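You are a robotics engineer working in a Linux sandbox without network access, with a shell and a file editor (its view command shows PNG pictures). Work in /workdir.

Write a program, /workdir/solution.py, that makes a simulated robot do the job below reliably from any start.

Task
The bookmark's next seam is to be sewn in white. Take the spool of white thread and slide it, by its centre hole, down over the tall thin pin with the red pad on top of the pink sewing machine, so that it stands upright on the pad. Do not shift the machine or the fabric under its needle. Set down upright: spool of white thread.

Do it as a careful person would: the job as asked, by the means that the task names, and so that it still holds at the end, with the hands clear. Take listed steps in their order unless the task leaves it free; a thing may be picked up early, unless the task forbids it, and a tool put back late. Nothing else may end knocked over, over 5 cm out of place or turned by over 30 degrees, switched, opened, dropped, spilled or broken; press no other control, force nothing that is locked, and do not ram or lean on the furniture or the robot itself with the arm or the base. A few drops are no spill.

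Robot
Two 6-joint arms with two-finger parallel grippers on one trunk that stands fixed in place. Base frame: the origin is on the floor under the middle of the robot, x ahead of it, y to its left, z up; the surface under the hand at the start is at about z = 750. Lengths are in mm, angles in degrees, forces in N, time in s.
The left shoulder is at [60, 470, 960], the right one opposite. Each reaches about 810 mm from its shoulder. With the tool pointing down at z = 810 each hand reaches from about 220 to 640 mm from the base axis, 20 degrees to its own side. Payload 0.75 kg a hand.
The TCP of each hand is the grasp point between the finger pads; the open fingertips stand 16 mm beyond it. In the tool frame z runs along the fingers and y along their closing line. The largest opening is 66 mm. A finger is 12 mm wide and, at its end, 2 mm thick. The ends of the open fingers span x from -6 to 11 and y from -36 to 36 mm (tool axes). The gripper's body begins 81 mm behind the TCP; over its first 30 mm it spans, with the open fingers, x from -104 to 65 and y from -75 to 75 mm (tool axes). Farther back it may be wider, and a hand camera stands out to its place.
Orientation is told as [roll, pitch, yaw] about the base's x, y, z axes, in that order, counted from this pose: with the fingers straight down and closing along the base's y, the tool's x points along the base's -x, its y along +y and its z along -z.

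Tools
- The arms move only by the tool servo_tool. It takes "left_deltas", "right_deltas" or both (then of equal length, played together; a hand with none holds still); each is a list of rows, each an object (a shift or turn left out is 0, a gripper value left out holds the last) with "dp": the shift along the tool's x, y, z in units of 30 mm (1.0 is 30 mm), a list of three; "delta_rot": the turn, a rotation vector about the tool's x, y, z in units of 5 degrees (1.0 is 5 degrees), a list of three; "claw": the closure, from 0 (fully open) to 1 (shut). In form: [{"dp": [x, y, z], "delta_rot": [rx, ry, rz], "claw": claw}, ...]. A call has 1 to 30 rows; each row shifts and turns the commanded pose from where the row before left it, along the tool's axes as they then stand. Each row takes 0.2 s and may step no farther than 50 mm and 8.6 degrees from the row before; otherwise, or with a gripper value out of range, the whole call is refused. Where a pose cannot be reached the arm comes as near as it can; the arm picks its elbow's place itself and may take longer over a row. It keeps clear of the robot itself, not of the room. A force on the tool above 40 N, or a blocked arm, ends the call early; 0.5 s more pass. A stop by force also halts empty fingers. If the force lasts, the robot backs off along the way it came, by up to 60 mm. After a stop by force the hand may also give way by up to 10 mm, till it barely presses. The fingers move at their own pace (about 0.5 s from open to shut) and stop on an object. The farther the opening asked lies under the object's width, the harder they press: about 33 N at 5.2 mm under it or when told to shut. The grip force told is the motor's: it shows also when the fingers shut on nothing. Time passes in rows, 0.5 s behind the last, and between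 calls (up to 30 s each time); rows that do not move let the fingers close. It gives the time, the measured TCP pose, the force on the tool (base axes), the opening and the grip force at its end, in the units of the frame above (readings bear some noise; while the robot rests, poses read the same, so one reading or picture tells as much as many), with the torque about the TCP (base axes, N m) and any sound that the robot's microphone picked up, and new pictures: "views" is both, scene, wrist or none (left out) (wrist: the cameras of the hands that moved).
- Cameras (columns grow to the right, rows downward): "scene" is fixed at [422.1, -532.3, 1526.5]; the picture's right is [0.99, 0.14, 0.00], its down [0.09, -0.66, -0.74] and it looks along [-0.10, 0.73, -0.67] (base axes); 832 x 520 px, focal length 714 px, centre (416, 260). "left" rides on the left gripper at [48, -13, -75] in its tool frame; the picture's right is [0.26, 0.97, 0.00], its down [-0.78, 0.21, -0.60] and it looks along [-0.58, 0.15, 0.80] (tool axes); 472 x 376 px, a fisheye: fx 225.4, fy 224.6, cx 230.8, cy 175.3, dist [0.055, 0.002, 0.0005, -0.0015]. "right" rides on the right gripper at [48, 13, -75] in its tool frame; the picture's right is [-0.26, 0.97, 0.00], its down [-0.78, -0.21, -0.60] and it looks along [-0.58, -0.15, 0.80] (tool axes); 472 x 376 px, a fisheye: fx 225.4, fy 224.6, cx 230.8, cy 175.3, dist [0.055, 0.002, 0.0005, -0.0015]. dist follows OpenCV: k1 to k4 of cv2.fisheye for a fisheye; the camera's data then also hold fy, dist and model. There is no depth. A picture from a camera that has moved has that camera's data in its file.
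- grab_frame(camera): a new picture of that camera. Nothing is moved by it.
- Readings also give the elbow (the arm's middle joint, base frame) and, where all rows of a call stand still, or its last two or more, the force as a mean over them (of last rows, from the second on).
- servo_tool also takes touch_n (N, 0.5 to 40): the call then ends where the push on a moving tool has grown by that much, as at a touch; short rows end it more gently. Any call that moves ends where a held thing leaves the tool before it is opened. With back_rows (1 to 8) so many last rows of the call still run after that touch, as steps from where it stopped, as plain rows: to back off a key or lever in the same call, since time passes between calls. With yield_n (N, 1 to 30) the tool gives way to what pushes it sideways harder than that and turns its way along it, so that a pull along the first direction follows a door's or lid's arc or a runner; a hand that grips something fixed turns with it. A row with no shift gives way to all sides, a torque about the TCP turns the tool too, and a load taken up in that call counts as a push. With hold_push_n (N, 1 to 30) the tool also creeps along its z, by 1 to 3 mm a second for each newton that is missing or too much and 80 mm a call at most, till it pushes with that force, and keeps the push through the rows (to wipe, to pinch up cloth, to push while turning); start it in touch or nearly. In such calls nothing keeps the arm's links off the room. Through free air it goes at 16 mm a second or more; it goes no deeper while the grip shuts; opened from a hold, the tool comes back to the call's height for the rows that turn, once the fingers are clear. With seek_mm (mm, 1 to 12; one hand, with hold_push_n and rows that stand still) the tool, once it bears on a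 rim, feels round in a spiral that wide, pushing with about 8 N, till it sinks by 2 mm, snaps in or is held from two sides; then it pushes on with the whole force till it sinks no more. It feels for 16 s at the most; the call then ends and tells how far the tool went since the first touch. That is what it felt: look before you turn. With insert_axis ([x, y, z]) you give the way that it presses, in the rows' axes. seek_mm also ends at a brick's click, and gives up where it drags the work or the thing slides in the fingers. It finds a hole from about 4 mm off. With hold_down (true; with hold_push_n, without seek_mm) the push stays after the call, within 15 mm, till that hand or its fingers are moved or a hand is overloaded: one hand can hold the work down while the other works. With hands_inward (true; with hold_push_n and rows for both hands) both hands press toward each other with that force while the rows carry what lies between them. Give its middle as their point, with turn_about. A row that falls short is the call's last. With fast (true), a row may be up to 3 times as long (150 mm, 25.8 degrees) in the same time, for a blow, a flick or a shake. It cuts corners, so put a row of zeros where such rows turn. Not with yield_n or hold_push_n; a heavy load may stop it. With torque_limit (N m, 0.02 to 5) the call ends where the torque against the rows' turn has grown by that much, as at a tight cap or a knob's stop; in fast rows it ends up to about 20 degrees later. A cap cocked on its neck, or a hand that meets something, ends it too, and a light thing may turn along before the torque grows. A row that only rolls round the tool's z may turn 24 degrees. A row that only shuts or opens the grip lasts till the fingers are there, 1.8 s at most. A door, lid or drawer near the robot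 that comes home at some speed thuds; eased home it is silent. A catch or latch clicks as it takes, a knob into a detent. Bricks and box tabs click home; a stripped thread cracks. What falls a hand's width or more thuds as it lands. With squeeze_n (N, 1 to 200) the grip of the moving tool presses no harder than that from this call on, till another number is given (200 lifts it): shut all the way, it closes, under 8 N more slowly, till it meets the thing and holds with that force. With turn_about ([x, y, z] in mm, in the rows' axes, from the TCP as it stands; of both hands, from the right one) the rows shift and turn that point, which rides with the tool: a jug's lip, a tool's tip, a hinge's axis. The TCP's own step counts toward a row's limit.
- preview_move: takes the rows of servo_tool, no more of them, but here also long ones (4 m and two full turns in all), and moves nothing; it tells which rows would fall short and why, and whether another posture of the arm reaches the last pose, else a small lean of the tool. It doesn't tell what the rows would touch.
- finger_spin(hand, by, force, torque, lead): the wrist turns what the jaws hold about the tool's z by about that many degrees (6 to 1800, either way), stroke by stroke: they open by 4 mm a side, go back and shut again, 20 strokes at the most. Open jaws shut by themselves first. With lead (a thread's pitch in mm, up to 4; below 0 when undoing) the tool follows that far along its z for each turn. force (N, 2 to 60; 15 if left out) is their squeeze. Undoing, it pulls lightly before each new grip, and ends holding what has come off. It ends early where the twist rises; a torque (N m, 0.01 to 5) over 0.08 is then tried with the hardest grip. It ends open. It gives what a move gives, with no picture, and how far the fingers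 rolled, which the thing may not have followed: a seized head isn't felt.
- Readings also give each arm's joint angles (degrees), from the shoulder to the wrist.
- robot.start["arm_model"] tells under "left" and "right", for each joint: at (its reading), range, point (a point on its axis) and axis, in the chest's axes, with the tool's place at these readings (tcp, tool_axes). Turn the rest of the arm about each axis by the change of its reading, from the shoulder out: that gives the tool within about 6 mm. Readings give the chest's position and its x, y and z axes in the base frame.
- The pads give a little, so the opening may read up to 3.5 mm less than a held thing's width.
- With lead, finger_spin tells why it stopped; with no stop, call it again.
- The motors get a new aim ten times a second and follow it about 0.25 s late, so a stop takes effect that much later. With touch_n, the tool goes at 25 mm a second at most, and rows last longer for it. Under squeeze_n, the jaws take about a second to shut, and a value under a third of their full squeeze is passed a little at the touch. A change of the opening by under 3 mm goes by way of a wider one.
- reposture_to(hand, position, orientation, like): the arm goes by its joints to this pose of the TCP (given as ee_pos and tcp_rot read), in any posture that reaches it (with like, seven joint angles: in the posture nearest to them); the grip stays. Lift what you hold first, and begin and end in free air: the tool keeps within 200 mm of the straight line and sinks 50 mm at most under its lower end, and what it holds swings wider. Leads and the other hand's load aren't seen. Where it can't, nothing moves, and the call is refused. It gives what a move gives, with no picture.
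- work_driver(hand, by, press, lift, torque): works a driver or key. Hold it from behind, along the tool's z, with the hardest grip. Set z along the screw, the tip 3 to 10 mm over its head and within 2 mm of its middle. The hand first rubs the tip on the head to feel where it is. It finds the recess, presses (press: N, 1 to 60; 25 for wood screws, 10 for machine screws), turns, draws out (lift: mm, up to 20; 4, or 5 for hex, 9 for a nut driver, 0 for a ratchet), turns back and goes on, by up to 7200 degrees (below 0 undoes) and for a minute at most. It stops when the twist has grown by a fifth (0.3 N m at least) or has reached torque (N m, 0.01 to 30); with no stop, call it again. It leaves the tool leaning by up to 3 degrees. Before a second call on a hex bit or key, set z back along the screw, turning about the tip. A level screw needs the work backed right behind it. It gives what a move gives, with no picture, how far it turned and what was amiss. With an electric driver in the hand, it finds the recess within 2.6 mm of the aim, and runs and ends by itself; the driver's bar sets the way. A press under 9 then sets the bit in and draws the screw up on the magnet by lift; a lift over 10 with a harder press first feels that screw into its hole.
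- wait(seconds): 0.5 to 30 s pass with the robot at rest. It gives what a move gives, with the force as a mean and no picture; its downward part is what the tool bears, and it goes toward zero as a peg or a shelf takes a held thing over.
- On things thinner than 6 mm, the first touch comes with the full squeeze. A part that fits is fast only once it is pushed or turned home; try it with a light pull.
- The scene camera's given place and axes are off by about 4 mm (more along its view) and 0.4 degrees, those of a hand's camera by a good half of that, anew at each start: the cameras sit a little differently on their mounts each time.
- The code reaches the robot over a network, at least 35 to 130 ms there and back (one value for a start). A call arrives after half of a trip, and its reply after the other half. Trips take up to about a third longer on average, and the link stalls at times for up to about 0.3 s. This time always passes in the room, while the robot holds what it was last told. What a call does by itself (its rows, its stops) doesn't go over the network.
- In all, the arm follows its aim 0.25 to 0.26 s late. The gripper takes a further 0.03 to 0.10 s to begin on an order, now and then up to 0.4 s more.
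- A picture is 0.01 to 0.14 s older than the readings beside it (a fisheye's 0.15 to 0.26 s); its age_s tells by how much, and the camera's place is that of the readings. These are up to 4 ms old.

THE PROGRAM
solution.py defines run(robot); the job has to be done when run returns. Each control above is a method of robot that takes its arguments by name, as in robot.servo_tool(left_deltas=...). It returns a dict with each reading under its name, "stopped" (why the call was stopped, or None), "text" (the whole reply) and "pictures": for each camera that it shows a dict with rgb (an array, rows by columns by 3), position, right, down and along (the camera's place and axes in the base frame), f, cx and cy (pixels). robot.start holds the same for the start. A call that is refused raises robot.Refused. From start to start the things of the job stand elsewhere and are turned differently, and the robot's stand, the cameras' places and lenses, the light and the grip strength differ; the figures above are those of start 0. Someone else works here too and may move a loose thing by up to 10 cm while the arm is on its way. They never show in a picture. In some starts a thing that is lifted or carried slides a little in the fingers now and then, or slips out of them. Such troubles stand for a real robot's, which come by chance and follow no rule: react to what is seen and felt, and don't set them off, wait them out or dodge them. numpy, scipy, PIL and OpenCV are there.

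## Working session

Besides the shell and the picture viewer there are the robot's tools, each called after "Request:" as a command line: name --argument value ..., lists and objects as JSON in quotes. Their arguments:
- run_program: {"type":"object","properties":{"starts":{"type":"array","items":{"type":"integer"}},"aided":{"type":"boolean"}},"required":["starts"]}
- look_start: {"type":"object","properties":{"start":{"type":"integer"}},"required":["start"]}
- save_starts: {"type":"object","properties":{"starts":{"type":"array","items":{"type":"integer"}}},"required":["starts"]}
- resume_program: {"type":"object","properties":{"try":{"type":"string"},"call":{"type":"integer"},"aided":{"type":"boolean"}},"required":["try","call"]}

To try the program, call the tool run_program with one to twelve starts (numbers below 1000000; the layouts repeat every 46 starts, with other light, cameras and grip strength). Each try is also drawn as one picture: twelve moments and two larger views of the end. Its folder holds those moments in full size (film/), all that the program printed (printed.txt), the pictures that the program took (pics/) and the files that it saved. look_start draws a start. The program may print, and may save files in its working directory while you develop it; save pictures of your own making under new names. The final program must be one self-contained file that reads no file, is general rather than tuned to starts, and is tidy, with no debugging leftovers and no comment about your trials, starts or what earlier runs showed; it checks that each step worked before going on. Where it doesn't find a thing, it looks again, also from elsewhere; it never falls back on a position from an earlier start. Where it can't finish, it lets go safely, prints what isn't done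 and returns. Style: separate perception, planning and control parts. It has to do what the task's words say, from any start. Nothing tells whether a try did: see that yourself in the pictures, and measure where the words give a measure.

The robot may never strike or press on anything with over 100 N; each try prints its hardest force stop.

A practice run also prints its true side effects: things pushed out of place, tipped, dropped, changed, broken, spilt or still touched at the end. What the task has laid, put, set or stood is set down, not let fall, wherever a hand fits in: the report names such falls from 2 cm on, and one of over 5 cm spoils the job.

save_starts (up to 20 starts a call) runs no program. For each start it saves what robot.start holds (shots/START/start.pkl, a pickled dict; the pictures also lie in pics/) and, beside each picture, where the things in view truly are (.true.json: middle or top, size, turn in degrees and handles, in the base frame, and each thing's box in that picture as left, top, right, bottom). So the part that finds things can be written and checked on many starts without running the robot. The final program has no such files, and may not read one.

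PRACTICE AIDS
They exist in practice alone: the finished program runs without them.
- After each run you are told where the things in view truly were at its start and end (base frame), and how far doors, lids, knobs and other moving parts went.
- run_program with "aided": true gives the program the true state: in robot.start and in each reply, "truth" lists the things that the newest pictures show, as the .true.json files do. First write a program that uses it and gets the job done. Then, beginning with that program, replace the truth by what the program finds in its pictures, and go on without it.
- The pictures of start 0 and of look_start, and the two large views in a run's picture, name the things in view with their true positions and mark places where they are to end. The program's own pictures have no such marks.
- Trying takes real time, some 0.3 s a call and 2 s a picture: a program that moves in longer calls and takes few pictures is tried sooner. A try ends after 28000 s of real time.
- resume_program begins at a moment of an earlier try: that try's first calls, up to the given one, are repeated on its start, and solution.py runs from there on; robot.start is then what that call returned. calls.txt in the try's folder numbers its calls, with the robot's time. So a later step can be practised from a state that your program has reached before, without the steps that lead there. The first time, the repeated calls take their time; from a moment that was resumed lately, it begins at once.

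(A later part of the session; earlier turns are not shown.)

```bash
cd /workdir && ls && wc -l src/* && cat build.sh && cat src/0_head.py src/1_fit.py
```

```text
__pycache__
build.sh
dev
old
pics
runs
shots
solution.py
src
start0
view
   53 src/0_head.py
  288 src/1_fit.py
  157 src/2_find.py
  156 src/2b_gauge.py
  126 src/3_kin.py
  274 src/4_plan.py
  120 src/5_arm.py
  173 src/6_hold.py
  217 src/7_job.py
 1564 total
#!/bin/bash
# build.sh dev|final
cd /workdir
if [ "$1" = final ]; then cat src/*.py | grep -v '#DBG' > solution.py; else cat src/*.py dev/tail.py > solution.py; fi
python -m pyflakes solution.py 2>/dev/null || python -m py_compile solution.py
"""Slide the spool of white thread down over the sewing machine's spool pin.

Lengths are in mm, angles in degrees, all in the robot's base frame.
"""
from dataclasses import dataclass, field
from itertools import product

import cv2
import numpy as np
from scipy.spatial.transform import Rotation

UP = np.array([0.0, 0.0, 1.0])
TABLE_Z = 750.0

# Sizes of the things.
SPOOL_HEIGHT, FLANGE_RADIUS, THREAD_RADIUS, HOLE_RADIUS = 42.0, 13.0, 12.25, 2.9
FLANGE_THICKNESS, GROOVE_HEIGHT = 2.0, 2.35
PIN_LENGTH, PIN_RADIUS = 40.0, 2.2
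PAD_RADIUS, PAD_THICKNESS, PAD_ABOVE_TABLE = 8.85, 1.0, 219.0


def unit(v):
    return v / np.linalg.norm(v, axis=-1, keepdims=True)


def turn(axis, degrees):
    """Rotation matrix about the axis 'x', 'y' or 'z'."""
    c, s = np.cos(np.radians(degrees)), np.sin(np.radians(degrees))
    i, j = {"x": (1, 2), "y": (2, 0), "z": (0, 1)}[axis]
    m = np.eye(3)
    m[i, i], m[i, j], m[j, i], m[j, j] = c, -s, s, c
    return m


def swing(a, b):
    """The least rotation that takes the unit vector a to b."""
    axis = np.cross(a, b)
    size = np.linalg.norm(axis)
    return Rotation.from_rotvec(axis / max(size, 1e-12) * np.arctan2(size, a @ b)).as_matrix()


def heading(degrees):
    return np.array([np.cos(np.radians(degrees)), np.sin(np.radians(degrees)), 0.0])


def bearing(v):
    return float(np.degrees(np.arctan2(v[1], v[0])))


def wrap(degrees):
    return (degrees + 180.0) % 360.0 - 180.0


# ----------------------------------------------------------------------------
# Perception: cameras, and the fit of a round thing's outline to a picture
# ----------------------------------------------------------------------------

class View:
    """One picture with its camera's geometry."""

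    def __init__(self, picture):
        self.rgb = np.asarray(picture["rgb"], np.float32)
        self.eye = np.array(picture["position"], float)
        u, _, vt = np.linalg.svd(np.array([picture[k] for k in ("right", "down", "along")], float))
        self.axes = u @ vt
        self.focal = np.array([picture["f"], picture.get("fy", picture["f"])], float)
        self.centre = np.array([picture["cx"], picture["cy"]], float)
        self.dist = np.array(picture["dist"], float) if picture.get("model") == "fisheye" else None
        mix = np.array([[0.3, 0.55, 0.15], [0.7, -0.7, 0.0], [-0.35, -0.35, 0.7]], np.float32)
        self.planes = self.rgb @ mix.T          # brightness, red-green, blue-yellow
        self._blurred = {}

    def _stretch(self, angle):
        return np.polyval(np.r_[self.dist[::-1], 1.0], angle * angle)

    def project(self, points):
        local = (np.asarray(points, float) - self.eye) @ self.axes.T
        if self.dist is None:
            scale = 1.0 / np.maximum(local[..., 2], 1e-6)
        else:
            radius = np.hypot(local[..., 0], local[..., 1]) + 1e-9
            angle = np.arctan2(radius, local[..., 2])
            scale = angle * self._stretch(np.minimum(angle, 1.6)) / radius
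        return self.centre + self.focal * local[..., :2] * scale[..., None]

    def rays(self, pixels):
        xy = (np.asarray(pixels, float) - self.centre) / self.focal
        if self.dist is None:
            return unit(np.concatenate([xy, np.ones_like(xy[..., :1])], -1)) @ self.axes
        angle = radius = np.linalg.norm(xy, axis=-1, keepdims=True) + 1e-9
        for _ in range(10):
            angle = radius / self._stretch(angle)
        return np.concatenate([xy / radius * np.sin(angle), np.cos(angle)], -1) @ self.axes

    def at_height(self, pixels, z):
        """Where the pixels' rays meet the level z (far away if they don't)."""
        rays = self.rays(pixels)
        return self.eye + rays * ((z - self.eye[2]) / np.minimum(rays[..., 2:], -1e-3))

    def pixels_per_mm(self, point):
        return self.focal[0] / np.linalg.norm(point - self.eye)

    def shows(self, pixels, margin=2.0):
        size = np.array(self.rgb.shape[1::-1])
        return np.all((pixels >= margin) & (pixels <= size - 1 - margin), axis=-1)

    def sample(self, pixels, blur=0.6):
        """Brightness and colour at the pixels, as (..., 3)."""
        if blur not in self._blurred:
            self._blurred[blur] = cv2.GaussianBlur(self.planes, (0, 0), blur)
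        grid = np.asarray(pixels, np.float32).reshape(len(pixels), -1, 2)
        values = cv2.remap(self._blurred[blur], grid, None, cv2.INTER_LINEAR,
                           borderMode=cv2.BORDER_REPLICATE)
        return values.reshape(pixels.shape[:-1] + (3,))


@dataclass
class Rod:
    """Pose of a round thing: the middle of its foot and its axis.

    A change of it is 5 numbers: a shift and the axis's lean (radians) two ways.
    """
    foot: np.ndarray
    axis: np.ndarray = field(default_factory=UP.copy)
    cov: np.ndarray = None
    quality: float = 0.0

    def at(self, height):
        return self.foot + height * self.axis

    def across(self):
        return swing(UP, self.axis)[:, :2]

    def changed(self, delta):
        return Rod(self.foot + delta[:3], unit(self.axis + self.across() @ delta[3:]))

    def change_to(self, other):
        return np.r_[other.foot - self.foot, other.axis @ self.across()]

    def placed(self, position, rotation):
        """This pose, given in a tool's frame, in the base frame."""
        return Rod(position + rotation @ self.foot, rotation @ self.axis, quality=self.quality)

    def within(self, position, rotation):
        """The inverse of placed."""
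        return self.placed(-rotation.T @ position, rotation.T)

    def lies(self):
        return abs(self.axis[2]) < 0.5


def spread(shift, lean, along=None, extra=0.0):
    """Covariance of a Rod, with an extra doubt along one direction."""
    cov = np.diag(np.r_[np.broadcast_to(shift, 3), np.radians([lean, lean])] ** 2)
    if along is not None:
        cov[:3, :3] += extra ** 2 * np.outer(unit(along), unit(along))
    return cov


EDGE, DARK_INSIDE, RED_INSIDE, DARK_LINE = range(4)


class Outline:
    """Short pieces of the contours that a round thing shows to an eye."""
    POINTS = 5

    def __init__(self, rod, eye):
        self.rod = rod
        self.eye_height = (eye - rod.foot) @ rod.axis
        toward = eye - rod.at(self.eye_height)
        self.eye_distance = np.linalg.norm(toward)
        self.front = unit(toward)
        self.side = np.cross(rod.axis, self.front)
        self.pieces = []

    def _limb_angle(self, radius):
        return np.arccos(min(radius / self.eye_distance, 1.0))

    def _add(self, heights, radius, angles, kind, weight):
        heights, angles = np.broadcast_arrays(heights, angles)
        outward = np.outer(np.cos(angles), self.front) + np.outer(np.sin(angles), self.side)
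        points = self.rod.foot + np.outer(heights, self.rod.axis) + radius * outward
        for chunk, out in zip(points.reshape(-1, self.POINTS, 3), outward.reshape(-1, self.POINTS, 3)):
            self.pieces.append((chunk, out, kind, weight))

    def _steps(self, first, last, count):
        n = count * self.POINTS
        return first + (last - first) * (np.arange(n) + 0.5) / n

    def limbs(self, low, high, radius, count, weight=1.0):
        for sign in (-1, 1):
            self._add(self._steps(low, high, count), radius, sign * self._limb_angle(radius), EDGE, weight)

    def near_arc(self, height, radius, count, kind=EDGE, weight=1.0):
        limit = self._limb_angle(radius) * 0.9
        self._add(height, radius, self._steps(-limit, limit, count), kind, weight)

    def far_arc(self, height, radius, count, kind=EDGE, weight=1.0):
        limit = (np.pi - self._limb_angle(radius)) * 0.9
        self._add(height, radius, np.pi + self._steps(-limit, limit, count), kind, weight)

    def ring(self, height, radius, count, kind, weight=1.0):
        self._add(height, radius, self._steps(-np.pi, np.pi, count), kind, weight)

    def slope_to(self, height):
        """Sine of the angle at which the eye looks down on that level."""
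        rise = self.eye_height - height
        return rise / np.hypot(rise, self.eye_distance)


def spool_outline(rod, view):
    o = Outline(rod, view.eye)
    scale = view.pixels_per_mm(rod.foot)
    o.limbs(3.5, SPOOL_HEIGHT - 3.5, THREAD_RADIUS, 6)
    for end, inward in ((0.0, 1), (SPOOL_HEIGHT, -1)):
        facing = -inward * o.slope_to(end)
        if facing < 0.02 or facing > 0.12:
            o.near_arc(end, FLANGE_RADIUS, 6, weight=0.7)
        if facing >= 0.02:
            o.far_arc(end, FLANGE_RADIUS, 6, weight=0.7)
        if facing > 0.2:
            o.ring(end, HOLE_RADIUS, 6, DARK_INSIDE)
        if scale > 1.2 and facing < 0.2:
            o.near_arc(end + inward * GROOVE_HEIGHT, THREAD_RADIUS, 6, DARK_LINE, 0.7)
        if scale > 1.2:
            o.limbs(end + inward * 0.3, end + inward * (FLANGE_THICKNESS - 0.3), FLANGE_RADIUS, 1, 0.5)
    return o


def pin_outline(rod, view):
    o = Outline(rod, view.eye)
    o.limbs(3.0, PIN_LENGTH, PIN_RADIUS, 8)
    o.far_arc(0.0, PAD_RADIUS, 7, RED_INSIDE)
    o.near_arc(-PAD_THICKNESS, PAD_RADIUS, 7, RED_INSIDE)
    o.near_arc(PIN_LENGTH, PIN_RADIUS, 2)
    if o.slope_to(PIN_LENGTH) > 0.15:
        o.far_arc(PIN_LENGTH, PIN_RADIUS, 2)
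    return o


class Contours:
    """An outline as it lies in a picture, and how it moves there with the pose."""

    def __init__(self, view, outline, hidden=None):
        points, outward, kind, weight = (np.array(x) for x in zip(*outline.pieces))
        pixels = view.project(points)
        keep = view.shows(pixels).all(1)
        if hidden is not None:
            keep &= ~hidden(points).any(1)
        self.full_weight = weight.sum()
        points, outward, self.pixels = points[keep], outward[keep], pixels[keep]
        self.view, self.kind, self.weight = view, kind[keep], weight[keep]
        tangent = unit(np.gradient(self.pixels, axis=1) + 1e-9)
        normal = tangent[..., ::-1] * [1, -1]
        out = view.project(points + 0.1 * outward) - self.pixels
        self.normal = normal * np.where((normal * out).sum((1, 2)) < 0, -1, 1)[:, None, None]
        rod = outline.rod
        turns = np.cross(rod.axis, rod.across().T)
        moves = [np.broadcast_to(e, points.shape) for e in np.eye(3)]
        moves += [np.cross(t, points - rod.foot) for t in turns]
        self.motion = np.stack([(view.project(points + 0.01 * m) - self.pixels) / 0.01 for m in moves], -1)
        self.slope = np.einsum("spk,spkd->sd", self.normal, self.motion) / Outline.POINTS

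    def response(self, inner, middle, outer):
        """How strongly each piece shows, from the colours across it (..., pieces, 3)."""
        step = outer - inner
        line = np.minimum(inner[..., 0], outer[..., 0]) - middle[..., 0]
        choices = [np.linalg.norm(step, axis=-1), step[..., 0],
                   0.5 * (step[..., 0] - step[..., 1]), 2.0 * line]
        return np.maximum(np.choose(self.kind, choices), 0.0)

    def rough_scores(self, deltas, blur):
        pixels = self.pixels[:, ::2] + np.einsum("spkd,md->mspk", self.motion[:, ::2], deltas)
        reach = (0.6 + blur) * self.normal[:, ::2]
        r = self.response(*(self.view.sample(pixels + k * reach, blur).mean(2) for k in (-1, 0, 1)))
        return (r / (r + 14.0)) @ self.weight

    def peaks(self, reach):
        """Offsets and strengths (offsets, pieces) of the edges found across the pieces."""
        offsets = np.arange(-reach - 1.5, reach + 1.6, 0.5)
        profile = self.view.sample(self.pixels + offsets[:, None, None, None] * self.normal).mean(2)
        r = self.response(profile[:-4], profile[2:-2], profile[4:])
        before, here, after = r[:-2], r[1:-1], r[2:]
        is_peak = (here > before) & (here >= after)
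        shift = 0.25 * (after - before) / np.maximum(2 * here - before - after, 1e-6)
        strength = np.where(is_peak, here ** 2 / (here ** 2 + 30.0) * (0.6 + 0.4 * here / (here + 25.0)), 0.0)
        return offsets[3:-3, None] + np.where(is_peak, shift, 0.0), strength


EDGE_NOISE = 0.4        # pixels, of one piece of contour


def refine(view, outline_of, start, prior, hidden):
    """Draw a pose onto the nearest edges; gives the Rod and its score."""
    information = np.linalg.inv(prior.cov)
    rod = start
    for reach, widths in ((4.0, (1.6, 1.2, 0.9)), (2.5, (0.9, 0.7, 0.6)), (2.0, (0.6, 0.55, 0.55))):
        c = Contours(view, outline_of(rod, view), hidden)
        if len(c.weight) < 6:
            return Rod(prior.foot, prior.axis, prior.cov), -np.inf
        offsets, strength = c.peaks(reach)
        to_prior, delta = rod.change_to(prior), np.zeros(5)
        for width in widths:
            match = strength * np.exp(-0.5 * ((offsets - c.slope @ delta) / width) ** 2)
            share = match / (match.sum(0) + 0.15) * strength * c.weight / EDGE_NOISE ** 2
            total = information + (c.slope.T * share.sum(0)) @ c.slope
            delta = np.linalg.solve(total, information @ to_prior + c.slope.T @ (share * offsets).sum(0))
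        rod = rod.changed(delta)
    support = match.max(0) @ c.weight
    rod.cov, rod.quality = np.linalg.inv(total), support / c.weight.sum()
    off = rod.change_to(prior)
    return rod, support - 0.12 * off @ information @ off


def fit(view, outline_of, prior, hidden=None, samples=1500):
    """The pose near the prior at which the outline lies best on the picture's edges."""
    rng = np.random.default_rng(0)
    c = Contours(view, outline_of(prior, view), hidden)
    starts = [np.zeros(5)]
    if samples and len(c.weight) >= 6:
        root = np.linalg.cholesky(prior.cov)
        stir = (root.T @ c.slope.T @ c.slope @ root) / len(c.weight)
        cloud = 1.2 * rng.standard_normal((samples, 5))
        for blur, jitter in ((1.6, 2.0), (1.6, 1.2), (1.0, 0.8), (1.0, 0.5), (0.6, 0.0)):
            score = c.rough_scores(cloud @ root.T, blur) - 0.08 * (cloud ** 2).sum(1)
            best = []
            for i in np.argsort(-score)[:samples // 4]:
                gap = (cloud[best] - cloud[i]) @ root.T @ c.slope.T
                if len(best) < 20 and np.all(gap.std(1) + np.abs(gap).mean(1) > 1.5):
                    best.append(i)
            cloud = cloud[best]
            if jitter:
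                kernel = np.linalg.cholesky(np.linalg.inv(stir / jitter ** 2 * 3 + 4 * np.eye(5)))
                noise = rng.standard_normal((len(cloud), 24, 5)) @ kernel.T
                noise[:, 0] = 0
                cloud = (cloud[:, None] + noise).reshape(-1, 5)
        starts += list(cloud[:6] @ root.T)
    results = [refine(view, outline_of, prior.changed(d), prior, hidden) for d in starts]
    return max(results, key=lambda result: result[1])[0]
```

```bash
cd /workdir && cat src/2_find.py src/2b_gauge.py
```

```text
# ----------------------------------------------------------------------------
# Perception: finding the pin, the machine and the spool
# ----------------------------------------------------------------------------

WORK_MIDDLE = np.array([420.0, 0.0, TABLE_Z + 100.0])

# The machine's bed, pillar and arm, from the pad: levels of (height, lengthwise span, span back to front).
MACHINE_BLOCKS = (((-219, (-92, 130), (-46, 62)), (-170, (-92, 130), (-42, 56))),
                  ((-170, (-92, -25), (-42, 56)), (-20, (-75, -25), (-22, 34))),
                  ((-80, (-75, 100), (-28, 44)), (-8, (-60, 90), (-18, 30))))
MACHINE_BOBBIN = np.array([-9.0, 47.0, -42.0])


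def in_work_area(points):
    x, y = points[..., 0], points[..., 1]
    return (x > 120) & (np.hypot(x - 60, np.abs(y) - 470) < 830) & (np.abs(y) < 700)


def local_maxima(image, sigma, least):
    """Pixels (column, row) of the blobs in a one-plane image, strongest first."""
    smooth = cv2.GaussianBlur(image, (0, 0), sigma)
    rows, columns = np.nonzero((smooth >= cv2.dilate(smooth, np.ones((5, 5)))) & (smooth > least))
    return np.c_[columns, rows][np.argsort(-smooth[rows, columns])].astype(float)


def circle(radii, count=12):
    return np.concatenate([r * np.array([heading(a) for a in np.arange(count) * 360 / count]) for r in radii])


def redness(planes):
    return (planes[..., 1] - 0.6 * np.maximum(-planes[..., 2] - 0.5 * planes[..., 1], 0)) / (planes[..., 0] + 15)


def near_pixel(view, pixels, point, slack):
    """Which pixels may show a point, given the doubt (mm) about it and about the camera's aim."""
    aim = 0.12 if view.dist is not None else 0.02
    reach = aim * view.focal[0] + slack * view.pixels_per_mm(point)
    return np.linalg.norm(pixels - view.project(point), axis=-1) < reach


def find_pin(view, expected=None, hidden=None):
    """The thin pin on its red pad, anywhere or near where it is expected."""
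    scale = view.pixels_per_mm(WORK_MIDDLE + 120 * UP if expected is None else expected)
    red = np.clip(redness(view.planes), 0, 0.6)
    pixels = local_maxima(red - cv2.GaussianBlur(red, (0, 0), 12 * scale), 3.2 * scale, 0.04)
    if expected is None:
        feet = view.at_height(pixels, TABLE_Z + PAD_ABOVE_TABLE)
        feet = feet[in_work_area(feet)]
    else:
        pixels = pixels[near_pixel(view, pixels, expected, 18.0)]
        feet = view.eye + view.rays(pixels) * np.linalg.norm(expected - view.eye)
    fixed = view.dist is None
    best = None
    for foot in feet[:10]:
        prior = Rod(foot, cov=spread(2.5, 0.4 if fixed else 3.5, foot - view.eye, 4.0 if fixed else 10.0))
        pin = fit(view, pin_outline, prior, hidden, samples=600)
        pad = view.project(pin.foot + circle([6.0]))
        if not view.shows(pad, 0).any():
            continue
        contrast = np.median(redness(view.sample(pad[view.shows(pad, 0)])))
        around = view.sample(view.project(pin.foot - 4 * UP + circle([15.0])))
        pale = np.mean((redness(around) < 0.6 * contrast) & (around[:, 0] > 70))
        pin.quality *= min(contrast / 0.25, 1.0) * (0.4 + 0.6 * pale)
        if pin.quality > (0.22 if best is None else best.quality):
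            best = pin
    return best


def machine_heading(view, pin):
    """The direction from the pin to the machine's needle end, by its pink silhouette and its red bobbin.

    Only headings are tried at which the machine's front is toward the robot.
    """
    planes = cv2.GaussianBlur(view.planes, (0, 0), 1.5)
    telling = (planes[..., 0] > 70) & (planes[..., 0] < 248)        # neither dark nor washed out
    tint = (planes[..., 1] + 0.5 * planes[..., 2]) / (planes[..., 0] + 15)
    pink = np.clip((tint - np.median(tint[telling & (planes[..., 0] > 120)]) - 0.008) / 0.015, 0, 1)
    votes = np.where(telling, pink - 0.3, 0.0)
    blocks = [np.array([(a, b, z) for z, lengths, widths in levels for a in lengths for b in widths], float)
              for levels in MACHINE_BLOCKS]
    scale = view.pixels_per_mm(pin.foot)

    def score(angle):
        mask = np.zeros(votes.shape, np.uint8)
        for corners in blocks:
            pixels = view.project(pin.foot + corners @ turn("z", angle).T)
            cv2.fillConvexPoly(mask, cv2.convexHull(pixels.round().astype(np.int32)), 1)
        bobbin = view.project(pin.foot + turn("z", angle) @ MACHINE_BOBBIN + circle([3.0], 6))
        off_pad = np.linalg.norm(bobbin - view.project(pin.foot), axis=1) > 15.0 * scale
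        red = np.mean(np.clip(redness(view.sample(bobbin, 2.0)), 0.0, 0.5) * off_pad)
        return votes[mask > 0].sum() / (180.0 * scale) ** 2 + 0.15 * red

    return float(max(bearing(pin.foot) + np.arange(15.0, 166.0, 3.0), key=score))


def thread_is_white(view, spool):
    """The thread must be about as pale as the spool's end and have no colour of its own."""
    o = Outline(spool, view.eye)
    side = np.array([spool.at(h) + THREAD_RADIUS * unit(o.front + k * o.side)
                     for h in (10, 18, 26) for k in (-0.5, 0, 0.5)])
    thread = view.sample(view.project(side)).mean(0)
    end = np.median(view.sample(view.project(spool.at(SPOOL_HEIGHT) + circle([8.0]))), 0)
    tint = np.linalg.norm(thread[1:] / thread[0] - end[1:] / end[0])
    return end[0] > 80.0 and thread[0] > 0.4 * end[0] and tint < 0.12


def find_standing_spool(view, expected=None):
    """The white spool standing on the table, found by the dark hole in its pale end."""
    scale = view.pixels_per_mm(WORK_MIDDLE - 60 * UP if expected is None else expected)
    bright = np.log(cv2.GaussianBlur(view.planes[..., 0], (0, 0), 0.6) + 10)
    size = 2 * int(4.5 * scale + 1.5) + 1
    kernel = cv2.getStructuringElement(cv2.MORPH_ELLIPSE, (size, size))
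    pixels = local_maxima(cv2.morphologyEx(bright, cv2.MORPH_BLACKHAT, kernel), max(scale, 0.8), 0.04)
    tops = view.at_height(pixels, TABLE_Z + SPOOL_HEIGHT)
    keep = in_work_area(tops) if expected is None else near_pixel(view, pixels, expected + SPOOL_HEIGHT * UP, 25.0)
    pixels, tops = pixels[keep], tops[keep]
    if not len(tops):
        return None
    rings = view.sample(view.project(tops[:, None] + circle([6.0, 9.0])))
    level = rings[..., 0].mean(1)
    hole = view.sample(pixels[:, None], 1.0)[:, 0, 0]
    likeness = np.minimum((rings[..., 0].min(1) - hole) / level, 0.4) - 2.0 * rings[..., 0].std(1) / level
    likeness[level < 90] = -1.0
    fixed = view.dist is None
    best = None
    for i in np.argsort(-likeness)[:6]:
        if likeness[i] < -0.02:
            break
        sight = tops[i] - view.eye
        doubt = 4.0 if fixed else 0.12 * np.linalg.norm(sight)
        prior = Rod(tops[i] - SPOOL_HEIGHT * UP, cov=spread(1.5, 0.4 if fixed else 3.0, sight, doubt))
        spool = fit(view, spool_outline, prior, samples=600)
        spool.quality += 0.5 * likeness[i]
        if spool.quality > (0.4 if best is None else best.quality) and thread_is_white(view, spool):
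            best = spool
    return best


def spool_on_pad(view, pad):
    """Whether the white spool stands where this camera has the pad."""
    spool = fit(view, spool_outline, Rod(pad, cov=spread(1.5, 2.0, pad - view.eye, 2.0)))
    miss = np.linalg.norm(view.project(spool.foot) - view.project(pad)) / view.pixels_per_mm(pad)
    red = np.median(redness(view.sample(view.project(pad + circle([6.0])))))
    note("on pad", spool, spool=spool, view=view, miss=float(miss), red=float(red))  #DBG
    return spool.quality > 0.35 and miss < 6.0 and red < 0.15 and thread_is_white(view, spool)


def clutter(view, spot):
    """How far the picture around a spot on the table is from bare, pale table top."""
    pixels = view.project(spot + circle([8.0, 16.0, 24.0, 32.0, 40.0], 24))
    if not view.shows(pixels).all():
        return 1.0
    planes = view.sample(pixels, 1.0)
    level = np.median(planes[:, 0])
    return float(np.abs(planes - np.median(planes, 0)).max() / (level + 1.0) + (level < 100.0))


# ----------------------------------------------------------------------------
# Perception: where the held spool is from the pin's tip, from several cameras
# ----------------------------------------------------------------------------

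def behind(spool, eye):
    """A test for points that the spool hides from the eye."""
    def hidden(points):
        along = points[..., None, :] + np.arange(0, 70, 2.0)[:, None] * unit(eye - points)[..., None, :]
        height = (along - spool.foot) @ spool.axis
        radius = np.linalg.norm(along - spool.foot - height[..., None] * spool.axis, axis=-1)
        return ((height > -1.0) & (height < SPOOL_HEIGHT + 1.0) & (radius < FLANGE_RADIUS + 1.0)).any(-1)
    return hidden


def from_tip(pin, spool):
    """The spool's pose with the pin's tip as origin and the pin as the vertical."""
    level = swing(pin.axis, UP)
    return Rod(level @ (spool.foot - pin.at(PIN_LENGTH)), level @ spool.axis)


def beside_tip(pin, offset):
    """The inverse of from_tip."""
    lean = swing(UP, pin.axis)
    return Rod(pin.at(PIN_LENGTH) + lean @ offset.foot, lean @ offset.axis)


def sight_doubt(view, rod, depth, lean):
    """Covariance for what one camera tells badly: distance, and lean along its line of sight."""
    sight = rod.at(20.0) - view.eye
    cov = spread(0.15 / view.pixels_per_mm(rod.foot), 0.25, sight, depth * np.linalg.norm(sight))
    level = unit(sight[:2])
    about_middle = np.r_[-20.0 * level, 0.0, level]
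    return cov + np.radians(lean) ** 2 * np.outer(about_middle, about_middle)


def offset_seen(view, pin, spool):
    """from_tip, with the covariance that the two fits leave."""
    offset = from_tip(pin, spool)
    offset.cov = sight_doubt(view, spool, 0.025, 2.0)
    for rod, moved in ((pin, lambda r: from_tip(r, spool)), (spool, lambda r: from_tip(pin, r))):
        slope = np.array([offset.change_to(moved(rod.changed(d))) for d in 1e-4 * np.eye(5)]).T / 1e-4
        offset.cov = offset.cov + slope @ rod.cov @ slope.T
    return offset


def merge(a, b):
    gain = a.cov @ np.linalg.inv(a.cov + b.cov)
    merged = a.changed(gain @ a.change_to(b))
    merged.cov = a.cov - gain @ a.cov
    return merged


def mismatch(a, b):
    gap = a.change_to(b)
    return float(gap @ np.linalg.solve(a.cov + b.cov, gap))


def track(view, outline_of, guess, doubts, hidden=None, good=0.45):
    """Fit near the guess, with ever wider doubts until the outline fits well."""
    best = None
    for doubt in doubts:
        rod = fit(view, outline_of, Rod(guess.foot, guess.axis, doubt), hidden)
        if best is None or rod.quality > best.quality + 0.03:
            best = rod
        if best.quality > good:
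            break
    return best


def find_held_spool(view, guess, tcp, closing, usual):
    """The spool between the fingers; it may have slid, or turned about the line between the pads."""
    spool = fit(view, spool_outline, Rod(guess.foot, guess.axis, spread(1.2, 2.0)))
    if spool.quality > 0.88 * usual:
        return spool
    turns = [Rotation.from_rotvec(angle * closing, degrees=True).as_matrix()
             for angle in (0, 8, -8, 16, -16, 24, -24, 34, -34, 46, -46)]
    poses = [Rod(tcp + r @ (guess.foot - tcp), r @ guess.axis, spread([3.0, 3.0, 5.0], 4.0)) for r in turns]
    slid = max((fit(view, spool_outline, pose, samples=700) for pose in poses), key=lambda rod: rod.quality)
    if slid.quality < spool.quality + 0.03:
        return spool
    return fit(view, spool_outline, Rod(slid.foot, slid.axis, spread(1.5, 3.0)))


def second_sight(view, pin, offset):
    """The offset as another camera has it, sought around the offset known so far."""
    guess = beside_tip(pin, offset)
    guess.cov = 1.5 * offset.cov + sight_doubt(view, guess, 0.015, 1.5) + spread(0.5, 0.5)
    spool = fit(view, spool_outline, guess)
    seen = offset_seen(view, pin, spool)
    seen.quality = spool.quality if mismatch(offset, seen) < 30.0 else 0.0
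    note("  scene" if view.dist is None else "  watch", seen, pin=pin, spool=spool, view=view, chi=mismatch(offset, seen))  #DBG
    return seen


class PinGauge:
    """Measures the spool against the pin in each camera and merges the results."""

    def __init__(self, expected, scene_pin):
        self.expected = expected
        self.pins = {} if scene_pin is None else {"scene": scene_pin}
        self.pushed = np.zeros(3)       # how far the fixed camera has the pad off its place of rest

    def _pin(self, name, view, spool, doubt):
        """The pin in this camera, sought afresh around where the camera has had it."""
        hidden = behind(spool, view.eye) if spool is not None else None
        if name in self.pins:
            known = self.pins[name]
            pin = fit(view, pin_outline, Rod(known.foot, known.axis, doubt), hidden)
            if pin.quality > 0.28:
                return pin
        pin = find_pin(view, self.expected, hidden)
        if pin is not None:
            self.pins.setdefault(name, pin)
        return pin

    def _other_pins(self, views, offset):
        """(view, pin) for those of the cameras at rest that show the pin."""
        found, self.pushed = [], np.zeros(3)
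        for name, view in views.items():
            rest = self.pins.get(name)
            doubt = spread(0.6 if offset.foot[2] > 0.0 else 1.2, 0.25)
            pin = self._pin(name, view, rest and beside_tip(rest, offset), doubt)
            note("  pic " + name, None, view=view)  #DBG
            if pin is not None:
                found.append((view, pin))
                if rest is not None and view.dist is None and pin.quality > 0.5:
                    self.pushed = view.at_height(view.project(pin.foot), rest.foot[2]) - rest.foot
        return found

    def measure(self, hand_view, spool, other_views):
        """The pose from the pin's tip of the spool that the hand's camera shows, or None."""
        pin = self._pin("hand", hand_view, spool, spread(2.5, 1.2))
        if pin is None:
            return None
        offset = offset_seen(hand_view, pin, spool)
        note("  hand", offset, pin=pin, spool=spool, view=hand_view)  #DBG
        others = self._other_pins(other_views, offset)
        if others and offset.foot[2] > -3.0:
            # From up here the hand's camera sees little of the pad: a clear side view tells the distance better.
            doubt = spread([0.0, 0.0, 2.5], 0.0, pin.at(PIN_LENGTH) - hand_view.eye, 5.0)
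            loose = Rod(offset.foot, offset.axis, offset.cov + doubt)
            sights = [second_sight(*other, loose) for other in others]
            best = int(np.argmax([seen.quality for seen in sights]))
            if sights[best].quality > 0.42:
                offset = merge(loose, sights[best])
                del others[best]
        for other in others:
            seen = second_sight(*other, offset)
            if seen.quality > 0.25:
                offset = merge(offset, seen)
        axis = self.pins["hand"].axis
        self.pins["hand"] = Rod(spool.foot - swing(UP, axis) @ offset.foot - PIN_LENGTH * axis, axis)
        note("fused", offset, pushed=self.pushed[:2])  #DBG
        return offset
```

```bash
cd /workdir && cat src/3_kin.py src/4_plan.py
```

```text
# ----------------------------------------------------------------------------
# Planning: kinematics and clearances
# ----------------------------------------------------------------------------

TOOL_DOWN = np.diag([-1.0, 1.0, -1.0])
WRIST_TO_TOOL = np.array([[0.0, 0.0, 1.0], [0.0, 1.0, 0.0], [-1.0, 0.0, 0.0]])
FULL_OPENING = 66.0
WAIST, SHOULDER, ELBOW, FOREARM_ROLL, WRIST_PITCH, WRIST_ROLL = range(6)


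def tool_rotation(roll_pitch_yaw):
    return Rotation.from_euler("xyz", roll_pitch_yaw, degrees=True).as_matrix() @ TOOL_DOWN


def leaning_tool(lean, azimuth):
    """Fingers closing level, raised by `lean` from straight down, pointing to `azimuth`."""
    return tool_rotation([0.0, -lean, azimuth])


class Kinematics:
    """One arm of six joints."""
    READ = [0, 1, 3, 4, 5, 6]

    def __init__(self, name, start):
        model = start["arm_model"][name]
        point = np.array(model["point"], float) + start["chest position"]
        self.shoulder = point[1]
        upper = point[3] - point[1]
        self.upper = np.linalg.norm(upper)
        self.fore = np.linalg.norm(point[5] - point[3])
        self.hand = np.linalg.norm(np.add(model["tcp"], start["chest position"]) - point[5])
        self.bend = np.degrees(np.arccos(upper[2] / self.upper))
        self.bend = self.bend * np.sign(upper @ heading(model["at"][0] * model["axis"][0][2])) - model["at"][1]
        mirror = model["axis"][0][2]
        self.sign = np.array([mirror, 1, 1, mirror, 1, mirror], float)
        self.limits = np.array(model["range"], float)[self.READ]
        self.camera_side = 13.0 * mirror

    def from_readings(self, angles):
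        return np.array(angles, float)[self.READ] * self.sign

    def to_readings(self, q):
        angles = np.zeros(7)
        angles[self.READ] = q * self.sign
        return angles.tolist()

    def _chain(self, q):
        waist = turn("z", q[0])
        elbow = self.shoulder + waist @ turn("y", q[1] + self.bend)[:, 2] * self.upper
        forearm = waist @ turn("y", q[1] + q[2] - 90.0)
        wrist = elbow + forearm[:, 0] * self.fore
        rotation = forearm @ turn("x", q[3]) @ turn("y", q[4]) @ turn("x", q[5]) @ WRIST_TO_TOOL
        return elbow, wrist, rotation

    def pose(self, q):
        _, wrist, rotation = self._chain(q)
        return wrist + self.hand * rotation[:, 2], rotation

    def solve(self, position, rotation, slack=8.0):
        """Joints for a pose (elbow up, forearm not flipped), or None if out of reach."""
        wrist = position - self.hand * rotation[:, 2] - self.shoulder
        reach = np.linalg.norm(wrist)
        if not 150.0 < reach < self.upper + self.fore - slack:
            return None
        rise = np.degrees(np.arcsin(wrist[2] / reach))
        at_shoulder, at_wrist = (np.degrees(np.arccos((a * a + reach ** 2 - b * b) / (2 * a * reach)))
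                                 for a, b in ((self.upper, self.fore), (self.fore, self.upper)))
        shoulder = 90.0 - rise - at_shoulder - self.bend
        elbow = 90.0 - rise + at_wrist - shoulder
        forearm = turn("z", bearing(wrist)) @ turn("y", shoulder + elbow - 90.0)
        rest = forearm.T @ rotation @ WRIST_TO_TOOL.T
        pitch = np.degrees(np.arccos(np.clip(rest[0, 0], -1, 1)))
        roll = np.degrees(np.arctan2(rest[1, 0], -rest[2, 0]))
        if abs(roll) > 90.0:
            roll, pitch = wrap(roll + 180.0), -pitch
        last = (turn("x", roll) @ turn("y", pitch)).T @ rest
        q = np.array([bearing(wrist), shoulder, elbow, roll, pitch,
                      np.degrees(np.arctan2(last[2, 1], last[1, 1]))])
        return q if np.all((q > self.limits[:, 0] + 5) & (q < self.limits[:, 1] - 5)) else None

    def jacobian(self, q, point):
        """Shift of a point that rides on the tool (mm) and turn of the tool, per degree of each joint."""
        position, rotation = self.pose(q)
        local = rotation.T @ (point - position)
        columns = []
        for step in 0.01 * np.eye(6):
            p, r = self.pose(q + step)
            spin = Rotation.from_matrix(r @ rotation.T).as_rotvec(degrees=True)
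            columns.append(np.r_[p + r @ local - point, spin] / 0.01)
        return np.array(columns).T

    def solve_near(self, q, position, rotation):
        """Joints near q for a pose; gives up some yaw rather than whirl the wrist."""
        weights = np.diag([1.0, 1.0, 1.0, 3.0, 3.0, 0.5])
        stay = np.diag([0.01, 0.01, 0.01, 0.15, 0.01, 0.05])
        first = q = np.array(q, float)
        for _ in range(12):
            p, r = self.pose(q)
            error = np.r_[position - p, Rotation.from_matrix(rotation @ r.T).as_rotvec(degrees=True)]
            step = np.linalg.lstsq(np.r_[weights @ self.jacobian(q, p), stay],
                                   np.r_[weights @ error, stay @ (first - q)], rcond=None)[0]
            q = np.clip(q + step * min(1.0, 12.0 / max(np.abs(step).max(), 1e-9)),
                        self.limits[:, 0] + 3, self.limits[:, 1] - 3)
            q[ELBOW] = max(q[ELBOW], self.bend + 8.0)
            if np.abs(step).max() < 0.005:
                break
        return q

    def balls(self, q, opening=FULL_OPENING):
        """Centres and radii of balls that cover the hand and the arm."""
        elbow, wrist, rotation = self._chain(q)
        half = opening / 2
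        hand = [(52, self.camera_side, -82, 17), (-82, 0, -103, 34), (-45, 0, -130, 24),
                (0, 0, -130, 38), (0, 0, -165, 34)]
        for s in (-1, 1):
            hand += [(2, s * (half + 1), 9, 9), (2, s * (half + 3), -8, 13), (2, s * (half + 7), -28, 20),
                     (0, s * (half + 8), -55, 28), (0, s * 55, -94, 27), (0, s * 22, -94, 29)]
        if opening < 35.0:
            hand.append((8, 0, 7, 22))      # the spool
        hand = np.array(hand, float)
        steps = np.linspace(0, 1, 8)[:, None]
        links = np.r_[wrist + steps * (elbow - wrist), elbow + steps[1:6] * (self.shoulder - elbow)]
        centres = wrist + self.hand * rotation[:, 2] + hand[:, :3] @ rotation.T
        return np.r_[centres, links], np.r_[hand[:, 3], np.full(len(links), 38.0)]


# ----------------------------------------------------------------------------
# Planning: grasps, the watching hand's place and routes
# ----------------------------------------------------------------------------

GRIP_HEIGHT = 26.0          # of the TCP above a standing spool's foot
CARRY_Z = TABLE_Z + PAD_ABOVE_TABLE + PIN_LENGTH + GRIP_HEIGHT + 45.0
LOOK_BACK = 115.0           # from where the hand first looks at the spool, along the fingers
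PLATFORM = (np.array([-260.0, -615.0, 765.0]), np.array([176.0, 615.0, 836.0]))
MACHINE = (np.array([-105.0, -52.0, -219.0]), np.array([135.0, 68.0, 0.0]))
MACHINE_POSTS = (np.array([-48.0, -6.0, 0.0]), np.array([6.0, 6.0, PIN_LENGTH]))


def box_distance(points, box):
    return np.linalg.norm(np.maximum(np.maximum(box[0] - points, points - box[1]), 0.0), axis=-1)


def ball_gap(a, b):
    return float((np.linalg.norm(a[0][:, None] - b[0], axis=-1) - a[1][:, None] - b[1]).min())


@dataclass
class Room:
    """What the arms must keep clear of."""
    pad: np.ndarray
    heading: float

    def clearance(self, balls):
        centres, radii = balls
        local = (centres - self.pad) @ turn("z", self.heading)
        distance = np.min([box_distance(centres, PLATFORM), box_distance(local, MACHINE),
                           box_distance(local, MACHINE_POSTS), centres[:, 2] - TABLE_Z + 15.0], axis=0)
        return float((distance - radii).min())


def facing(kin, point):
    return bearing(point - kin.shoulder)


def around_shoulder(kin, inward, radius, z, lean):
    """Joints for a hand that is swung by `inward` degrees toward the robot's middle."""
    azimuth = -inward * np.sign(kin.shoulder[1])
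    place = np.r_[kin.shoulder[:2], z] + radius * heading(azimuth)
    return kin.solve(place, leaning_tool(lean, azimuth))


def parked(kin):
    """Drawn back on its own side, well above the table."""
    return around_shoulder(kin, 20.0, 290.0, kin.shoulder[2] + 160.0, 20.0)


def plan_parking(kin, room, eye):
    """Like parked, but where the arm hides least of the pin and of the table before the machine from the eye."""
    table = np.array(list(product((-210.0, -140.0, -70.0, 0.0, 70.0), (130.0, 190.0, 250.0, 310.0), [-200.0])))
    rays = unit(room.pad + np.r_[np.zeros((10, 3)), table] @ turn("z", room.heading).T - eye)
    options = []
    for inward, radius in product(np.arange(0.0, 56.0, 5.0), (290.0, 230.0)):
        q = around_shoulder(kin, inward, radius, kin.shoulder[2] + 160.0, 20.0)
        if q is not None:
            centres, radii = kin.balls(q)
            gap = np.linalg.norm(np.cross(rays[:, None], centres - eye), axis=-1) - radii
            hidden = np.clip(1.0 - gap.min(1) / 40.0, 0.0, 1.0).mean()
            options.append((hidden + 0.0005 * abs(inward - 20.0) - 0.0001 * radius, q))
    return cheapest(options)[1]


def lookouts(kin, room):
    """Joints from which the hand's camera overlooks the table, each as low as is safe."""
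    for inward, radius in ((55.0, 430.0), (30.0, 380.0), (70.0, 520.0), (5.0, 340.0)):
        for z in (940.0, 1000.0, 1090.0) if room is not None else (1110.0,):
            q = around_shoulder(kin, inward, radius, z, 5.0 + max(z - 940.0, 0.0) / 5.0)
            if q is not None and (room is None or room.clearance(kin.balls(q)) > 50.0):
                yield q
                break


def over_pin(kin, room, lean, height, back=0.0):
    azimuth = facing(kin, room.pad)
    return kin.solve(room.pad + height * UP - back * heading(azimuth), leaning_tool(lean, azimuth))


def upright_pose(grip, foot, azimuth):
    """The tool's pose that stands the spool, held as `grip` in the tool's frame, upright at `foot`."""
    rotation = leaning_tool(grip_lean(grip), azimuth)
    rotation = swing(rotation @ grip.axis, UP) @ rotation
    return foot - rotation @ grip.foot, rotation


def grip_lean(grip):
    """The lean of the hand at which the held spool is upright."""
    return float(np.degrees(np.arctan2(-grip.axis[0], -grip.axis[2])))


def fingertip_height(grip):
    """How high the fingers end above the held spool's foot."""
    return float(min((np.array([x, 0.0, 16.0]) - grip.foot) @ grip.axis for x in (-6.0, 11.0)))


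def fits_on_pin(grip):
    """Whether the spool is held so that the hand stays clear of the pin and the machine."""
    return 36.0 < grip_lean(grip) < 66.0 and 0.0 < fingertip_height(grip) < 26.0


def plan_staging(kin, room, grip):
    """Joints that hold the spool just short of the pin, or None if it can't be put on as it is held."""
    if not fits_on_pin(grip):
        return None
    azimuth = facing(kin, room.pad)
    above = room.pad + (PIN_LENGTH + 22.0) * UP
    if kin.solve(*upright_pose(grip, above, azimuth), slack=3.0) is None:
        return None
    return kin.solve(*upright_pose(grip, above - 45.0 * heading(azimuth), azimuth))


def creeping_step(kin, q, point, sideways, drop):
    """The change of joints that lowers a point by the shoulder and steers it by the waist and the wrist."""
    jacobian = kin.jacobian(q, point)
    change = np.zeros(6)
    change[SHOULDER] = drop / -jacobian[2, SHOULDER]
    steering = [WAIST, WRIST_PITCH]
    change[steering] = np.linalg.solve(jacobian[:2, steering], sideways - jacobian[:2] @ change)
    return change


def axis_for_descent(kin, q, foot, place):
    """The spool's axis, at that place from the pin's tip, from which creeping down the pin brings it upright."""
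    jacobian = kin.jacobian(q, foot)[:, [WAIST, SHOULDER, WRIST_PITCH]]
    change = np.linalg.solve(jacobian[:3], (10.0 - PIN_LENGTH) * UP - place)
    return Rotation.from_rotvec(-jacobian[3:] @ change, degrees=True).apply(UP)


def shifted_joints(kin, q, foot, offset, wanted):
    """Joints near q that take the held spool from one pose by the pin's tip to another."""
    jacobian = kin.jacobian(q, foot)
    change = np.r_[wanted.foot - offset.foot, np.degrees(np.cross(offset.axis, wanted.axis))[:2], 0.0]
    weighted = jacobian.T * np.array([1.0, 1.0, 1.0, 1.0, 1.0, 0.01])
    return q + np.linalg.solve(weighted @ jacobian + 1e-3 * np.eye(6), weighted @ change)


@dataclass
class Grasp:
    hand: str
    lean: float
    azimuth: float
    opening: float

    def rotation(self):
        return leaning_tool(self.lean, self.azimuth)

    def position(self, spool, back=0.0):
        """Where the TCP grips the spool, or stands `back` short of that."""
        point = spool.at(SPOOL_HEIGHT / 2) + 8.0 * UP if spool.lies() else spool.at(GRIP_HEIGHT)
        return point - back * self.rotation()[:, 2] + 0.15 * back * UP


def grasp_cost(kin, room, grasp, spool, least_gap=10.0):
    """How awkward a grasp is; infinite where it is out of reach or too near to something."""
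    places = [grasp.position(spool, back) for back in (0.0, 60.0, LOOK_BACK)] + [grasp.position(spool) + 60 * UP]
    gaps = []
    for place in places:
        q = kin.solve(place, grasp.rotation(), slack=14.0)
        if q is None:
            return np.inf
        gaps.append(room.clearance(kin.balls(q, grasp.opening)))
        if gaps[-1] < least_gap:
            return np.inf
    wrist = places[0] - kin.hand * grasp.rotation()[:, 2]
    swerve = abs(wrap(grasp.azimuth - facing(kin, wrist)))
    return (swerve / (25.0 if grasp.lean > 40.0 else 100.0) + max(24.0 - min(gaps), 0.0) / 4.0
            + max(np.linalg.norm(wrist - kin.shoulder) - 560.0, 0.0) / 30.0 + (FULL_OPENING - grasp.opening) / 20.0)


def cheapest(options):
    """Of (cost, choice) pairs the best that is possible, else (inf, None)."""
    return min((o for o in options if np.isfinite(o[0])), key=lambda o: o[0], default=(np.inf, None))


def side_grasps(kins, room, spool):
    """(cost, grasp) for the grasps of a standing spool with which the same hand reaches over the pin."""
    for hand, kin in kins.items():
        for lean in (45.0, 50.0, 55.0):
            q = over_pin(kin, room, lean, PIN_LENGTH + GRIP_HEIGHT + 25.0)
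            if q is None:
                continue
            stretch = max(65.0 - q[ELBOW], 0.0) / 10.0 + abs(lean - 50.0) / 8.0
            for swerve in np.arange(-90.0, 91.0, 10.0):
                for opening in (FULL_OPENING, 48.0):
                    grasp = Grasp(hand, lean, facing(kin, spool.foot) + swerve, opening)
                    yield stretch + grasp_cost(kin, room, grasp, spool), grasp


def relay_grasps(kins, room, spool):
    """(cost, grasp) for grasps that serve to stand the spool up at a better spot."""
    if spool.lies():
        leans, azimuths = (-32.0, -40.0, -48.0), bearing(spool.axis) + np.array([0.0, 180.0])
    else:
        leans, azimuths = (-15.0, 0.0, 15.0, 30.0, 45.0), np.arange(-180.0, 180.0, 15.0)
    for hand, lean, azimuth, opening in product(kins, leans, azimuths, (FULL_OPENING, 48.0)):
        grasp = Grasp(hand, lean, azimuth, opening)
        yield grasp_cost(kins[hand], room, grasp, spool, least_gap=0.0), grasp


def plan_grasp(kins, room, spool):
    """A grasp from the side that does for the whole job if there is one, else any grasp, else None."""
    cost, grasp = (np.inf, None) if spool.lies() else cheapest(side_grasps(kins, room, spool))
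    return grasp if cost < 5.0 else cheapest(relay_grasps(kins, room, spool))[1] or grasp


def spots_for_relay(kins, room):
    """(cost, spot) for places on the table before the machine from which a side grasp is easy."""
    for along, front in product((-60.0, -15.0, 30.0, 75.0), (135.0, 165.0, 195.0)):
        spot = room.pad + turn("z", room.heading) @ [along, front, 0.0]
        spot[2] = TABLE_Z
        yield cheapest(side_grasps(kins, room, Rod(spot)))[0], spot


def plan_setting_down(kin, room, grip, spots):
    """(joints, spot): above the best of the (cost, spot) at which this hand can stand the spool; or None."""
    options = []
    for (cost, spot), azimuth in product(spots, np.arange(-180.0, 180.0, 15.0)):
        grasp = Grasp("", grip_lean(grip), azimuth, 48.0)
        q = kin.solve(*upright_pose(grip, spot + 35.0 * UP, azimuth))
        if q is not None:
            options.append((cost + grasp_cost(kin, room, grasp, Rod(spot), least_gap=5.0), (q, spot)))
    return cheapest(options)[1]


def plan_watch(kin, room, holder, lean):
    """Joints at which the free hand's camera sees the pin from near, clear of the holding arm."""
    heights = (GRIP_HEIGHT, GRIP_HEIGHT + PIN_LENGTH + 25.0)
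    busy = [holder.balls(q, 40.0) for h in heights for back in (0.0, 50.0)
            if (q := over_pin(holder, room, lean, h, back)) is not None]
    for back in np.arange(55.0, 260.0, 8.0):
        for watch_lean in (52.0, 58.0, 64.0):
            rise = 0.17 * back + 0.9 * (watch_lean - 52.0) + 50.0
            q = over_pin(kin, room, watch_lean, rise, back)
            if q is None:
                continue
            balls = kin.balls(q)
            if room.clearance(balls) > 22.0 and all(ball_gap(balls, b) > 22.0 for b in busy):
                return q
    return None


def raised(kin, q):
    """The same hand at carrying height, drawn in as far as that needs."""
    position, rotation = kin.pose(q)
    inward = -heading(q[WAIST])
    for draw in (0.0, 40.0, 80.0, 120.0, 180.0):
        place = np.r_[position[:2], max(position[2], CARRY_Z)] + draw * inward
        if kin.solve(place, rotation) is not None:
            for part in (0.25, 0.5, 0.75, 1.0):
                q = kin.solve_near(q, position + part * (place - position), rotation)
            return q
    return parked(kin)


def plan_route(kin, room, start, goal, other, opening):
    """Joint waypoints from start to goal that keep best clear of the room and the other arm."""
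    def clearance(q):
        balls = kin.balls(q, opening)
        return min(room.clearance(balls), ball_gap(balls, other))

    def worst(route):
        return min(clearance(a + t * (b - a)) for a, b in zip([start] + route, route)
                   for t in np.linspace(0, 1, 3 + int(np.abs(b - a).max() / 3)))

    enough = min(30.0, clearance(start) - 3.0, clearance(goal) - 3.0)
    if worst([goal]) >= enough:
        return [goal]
    up, down = raised(kin, start), raised(kin, goal)
    routes = [[up, goal], [down, goal], [up, down, goal], [up, parked(kin), goal], [up, parked(kin), down, goal]]
    return max(routes, key=lambda route: min(worst(route), enough))
```

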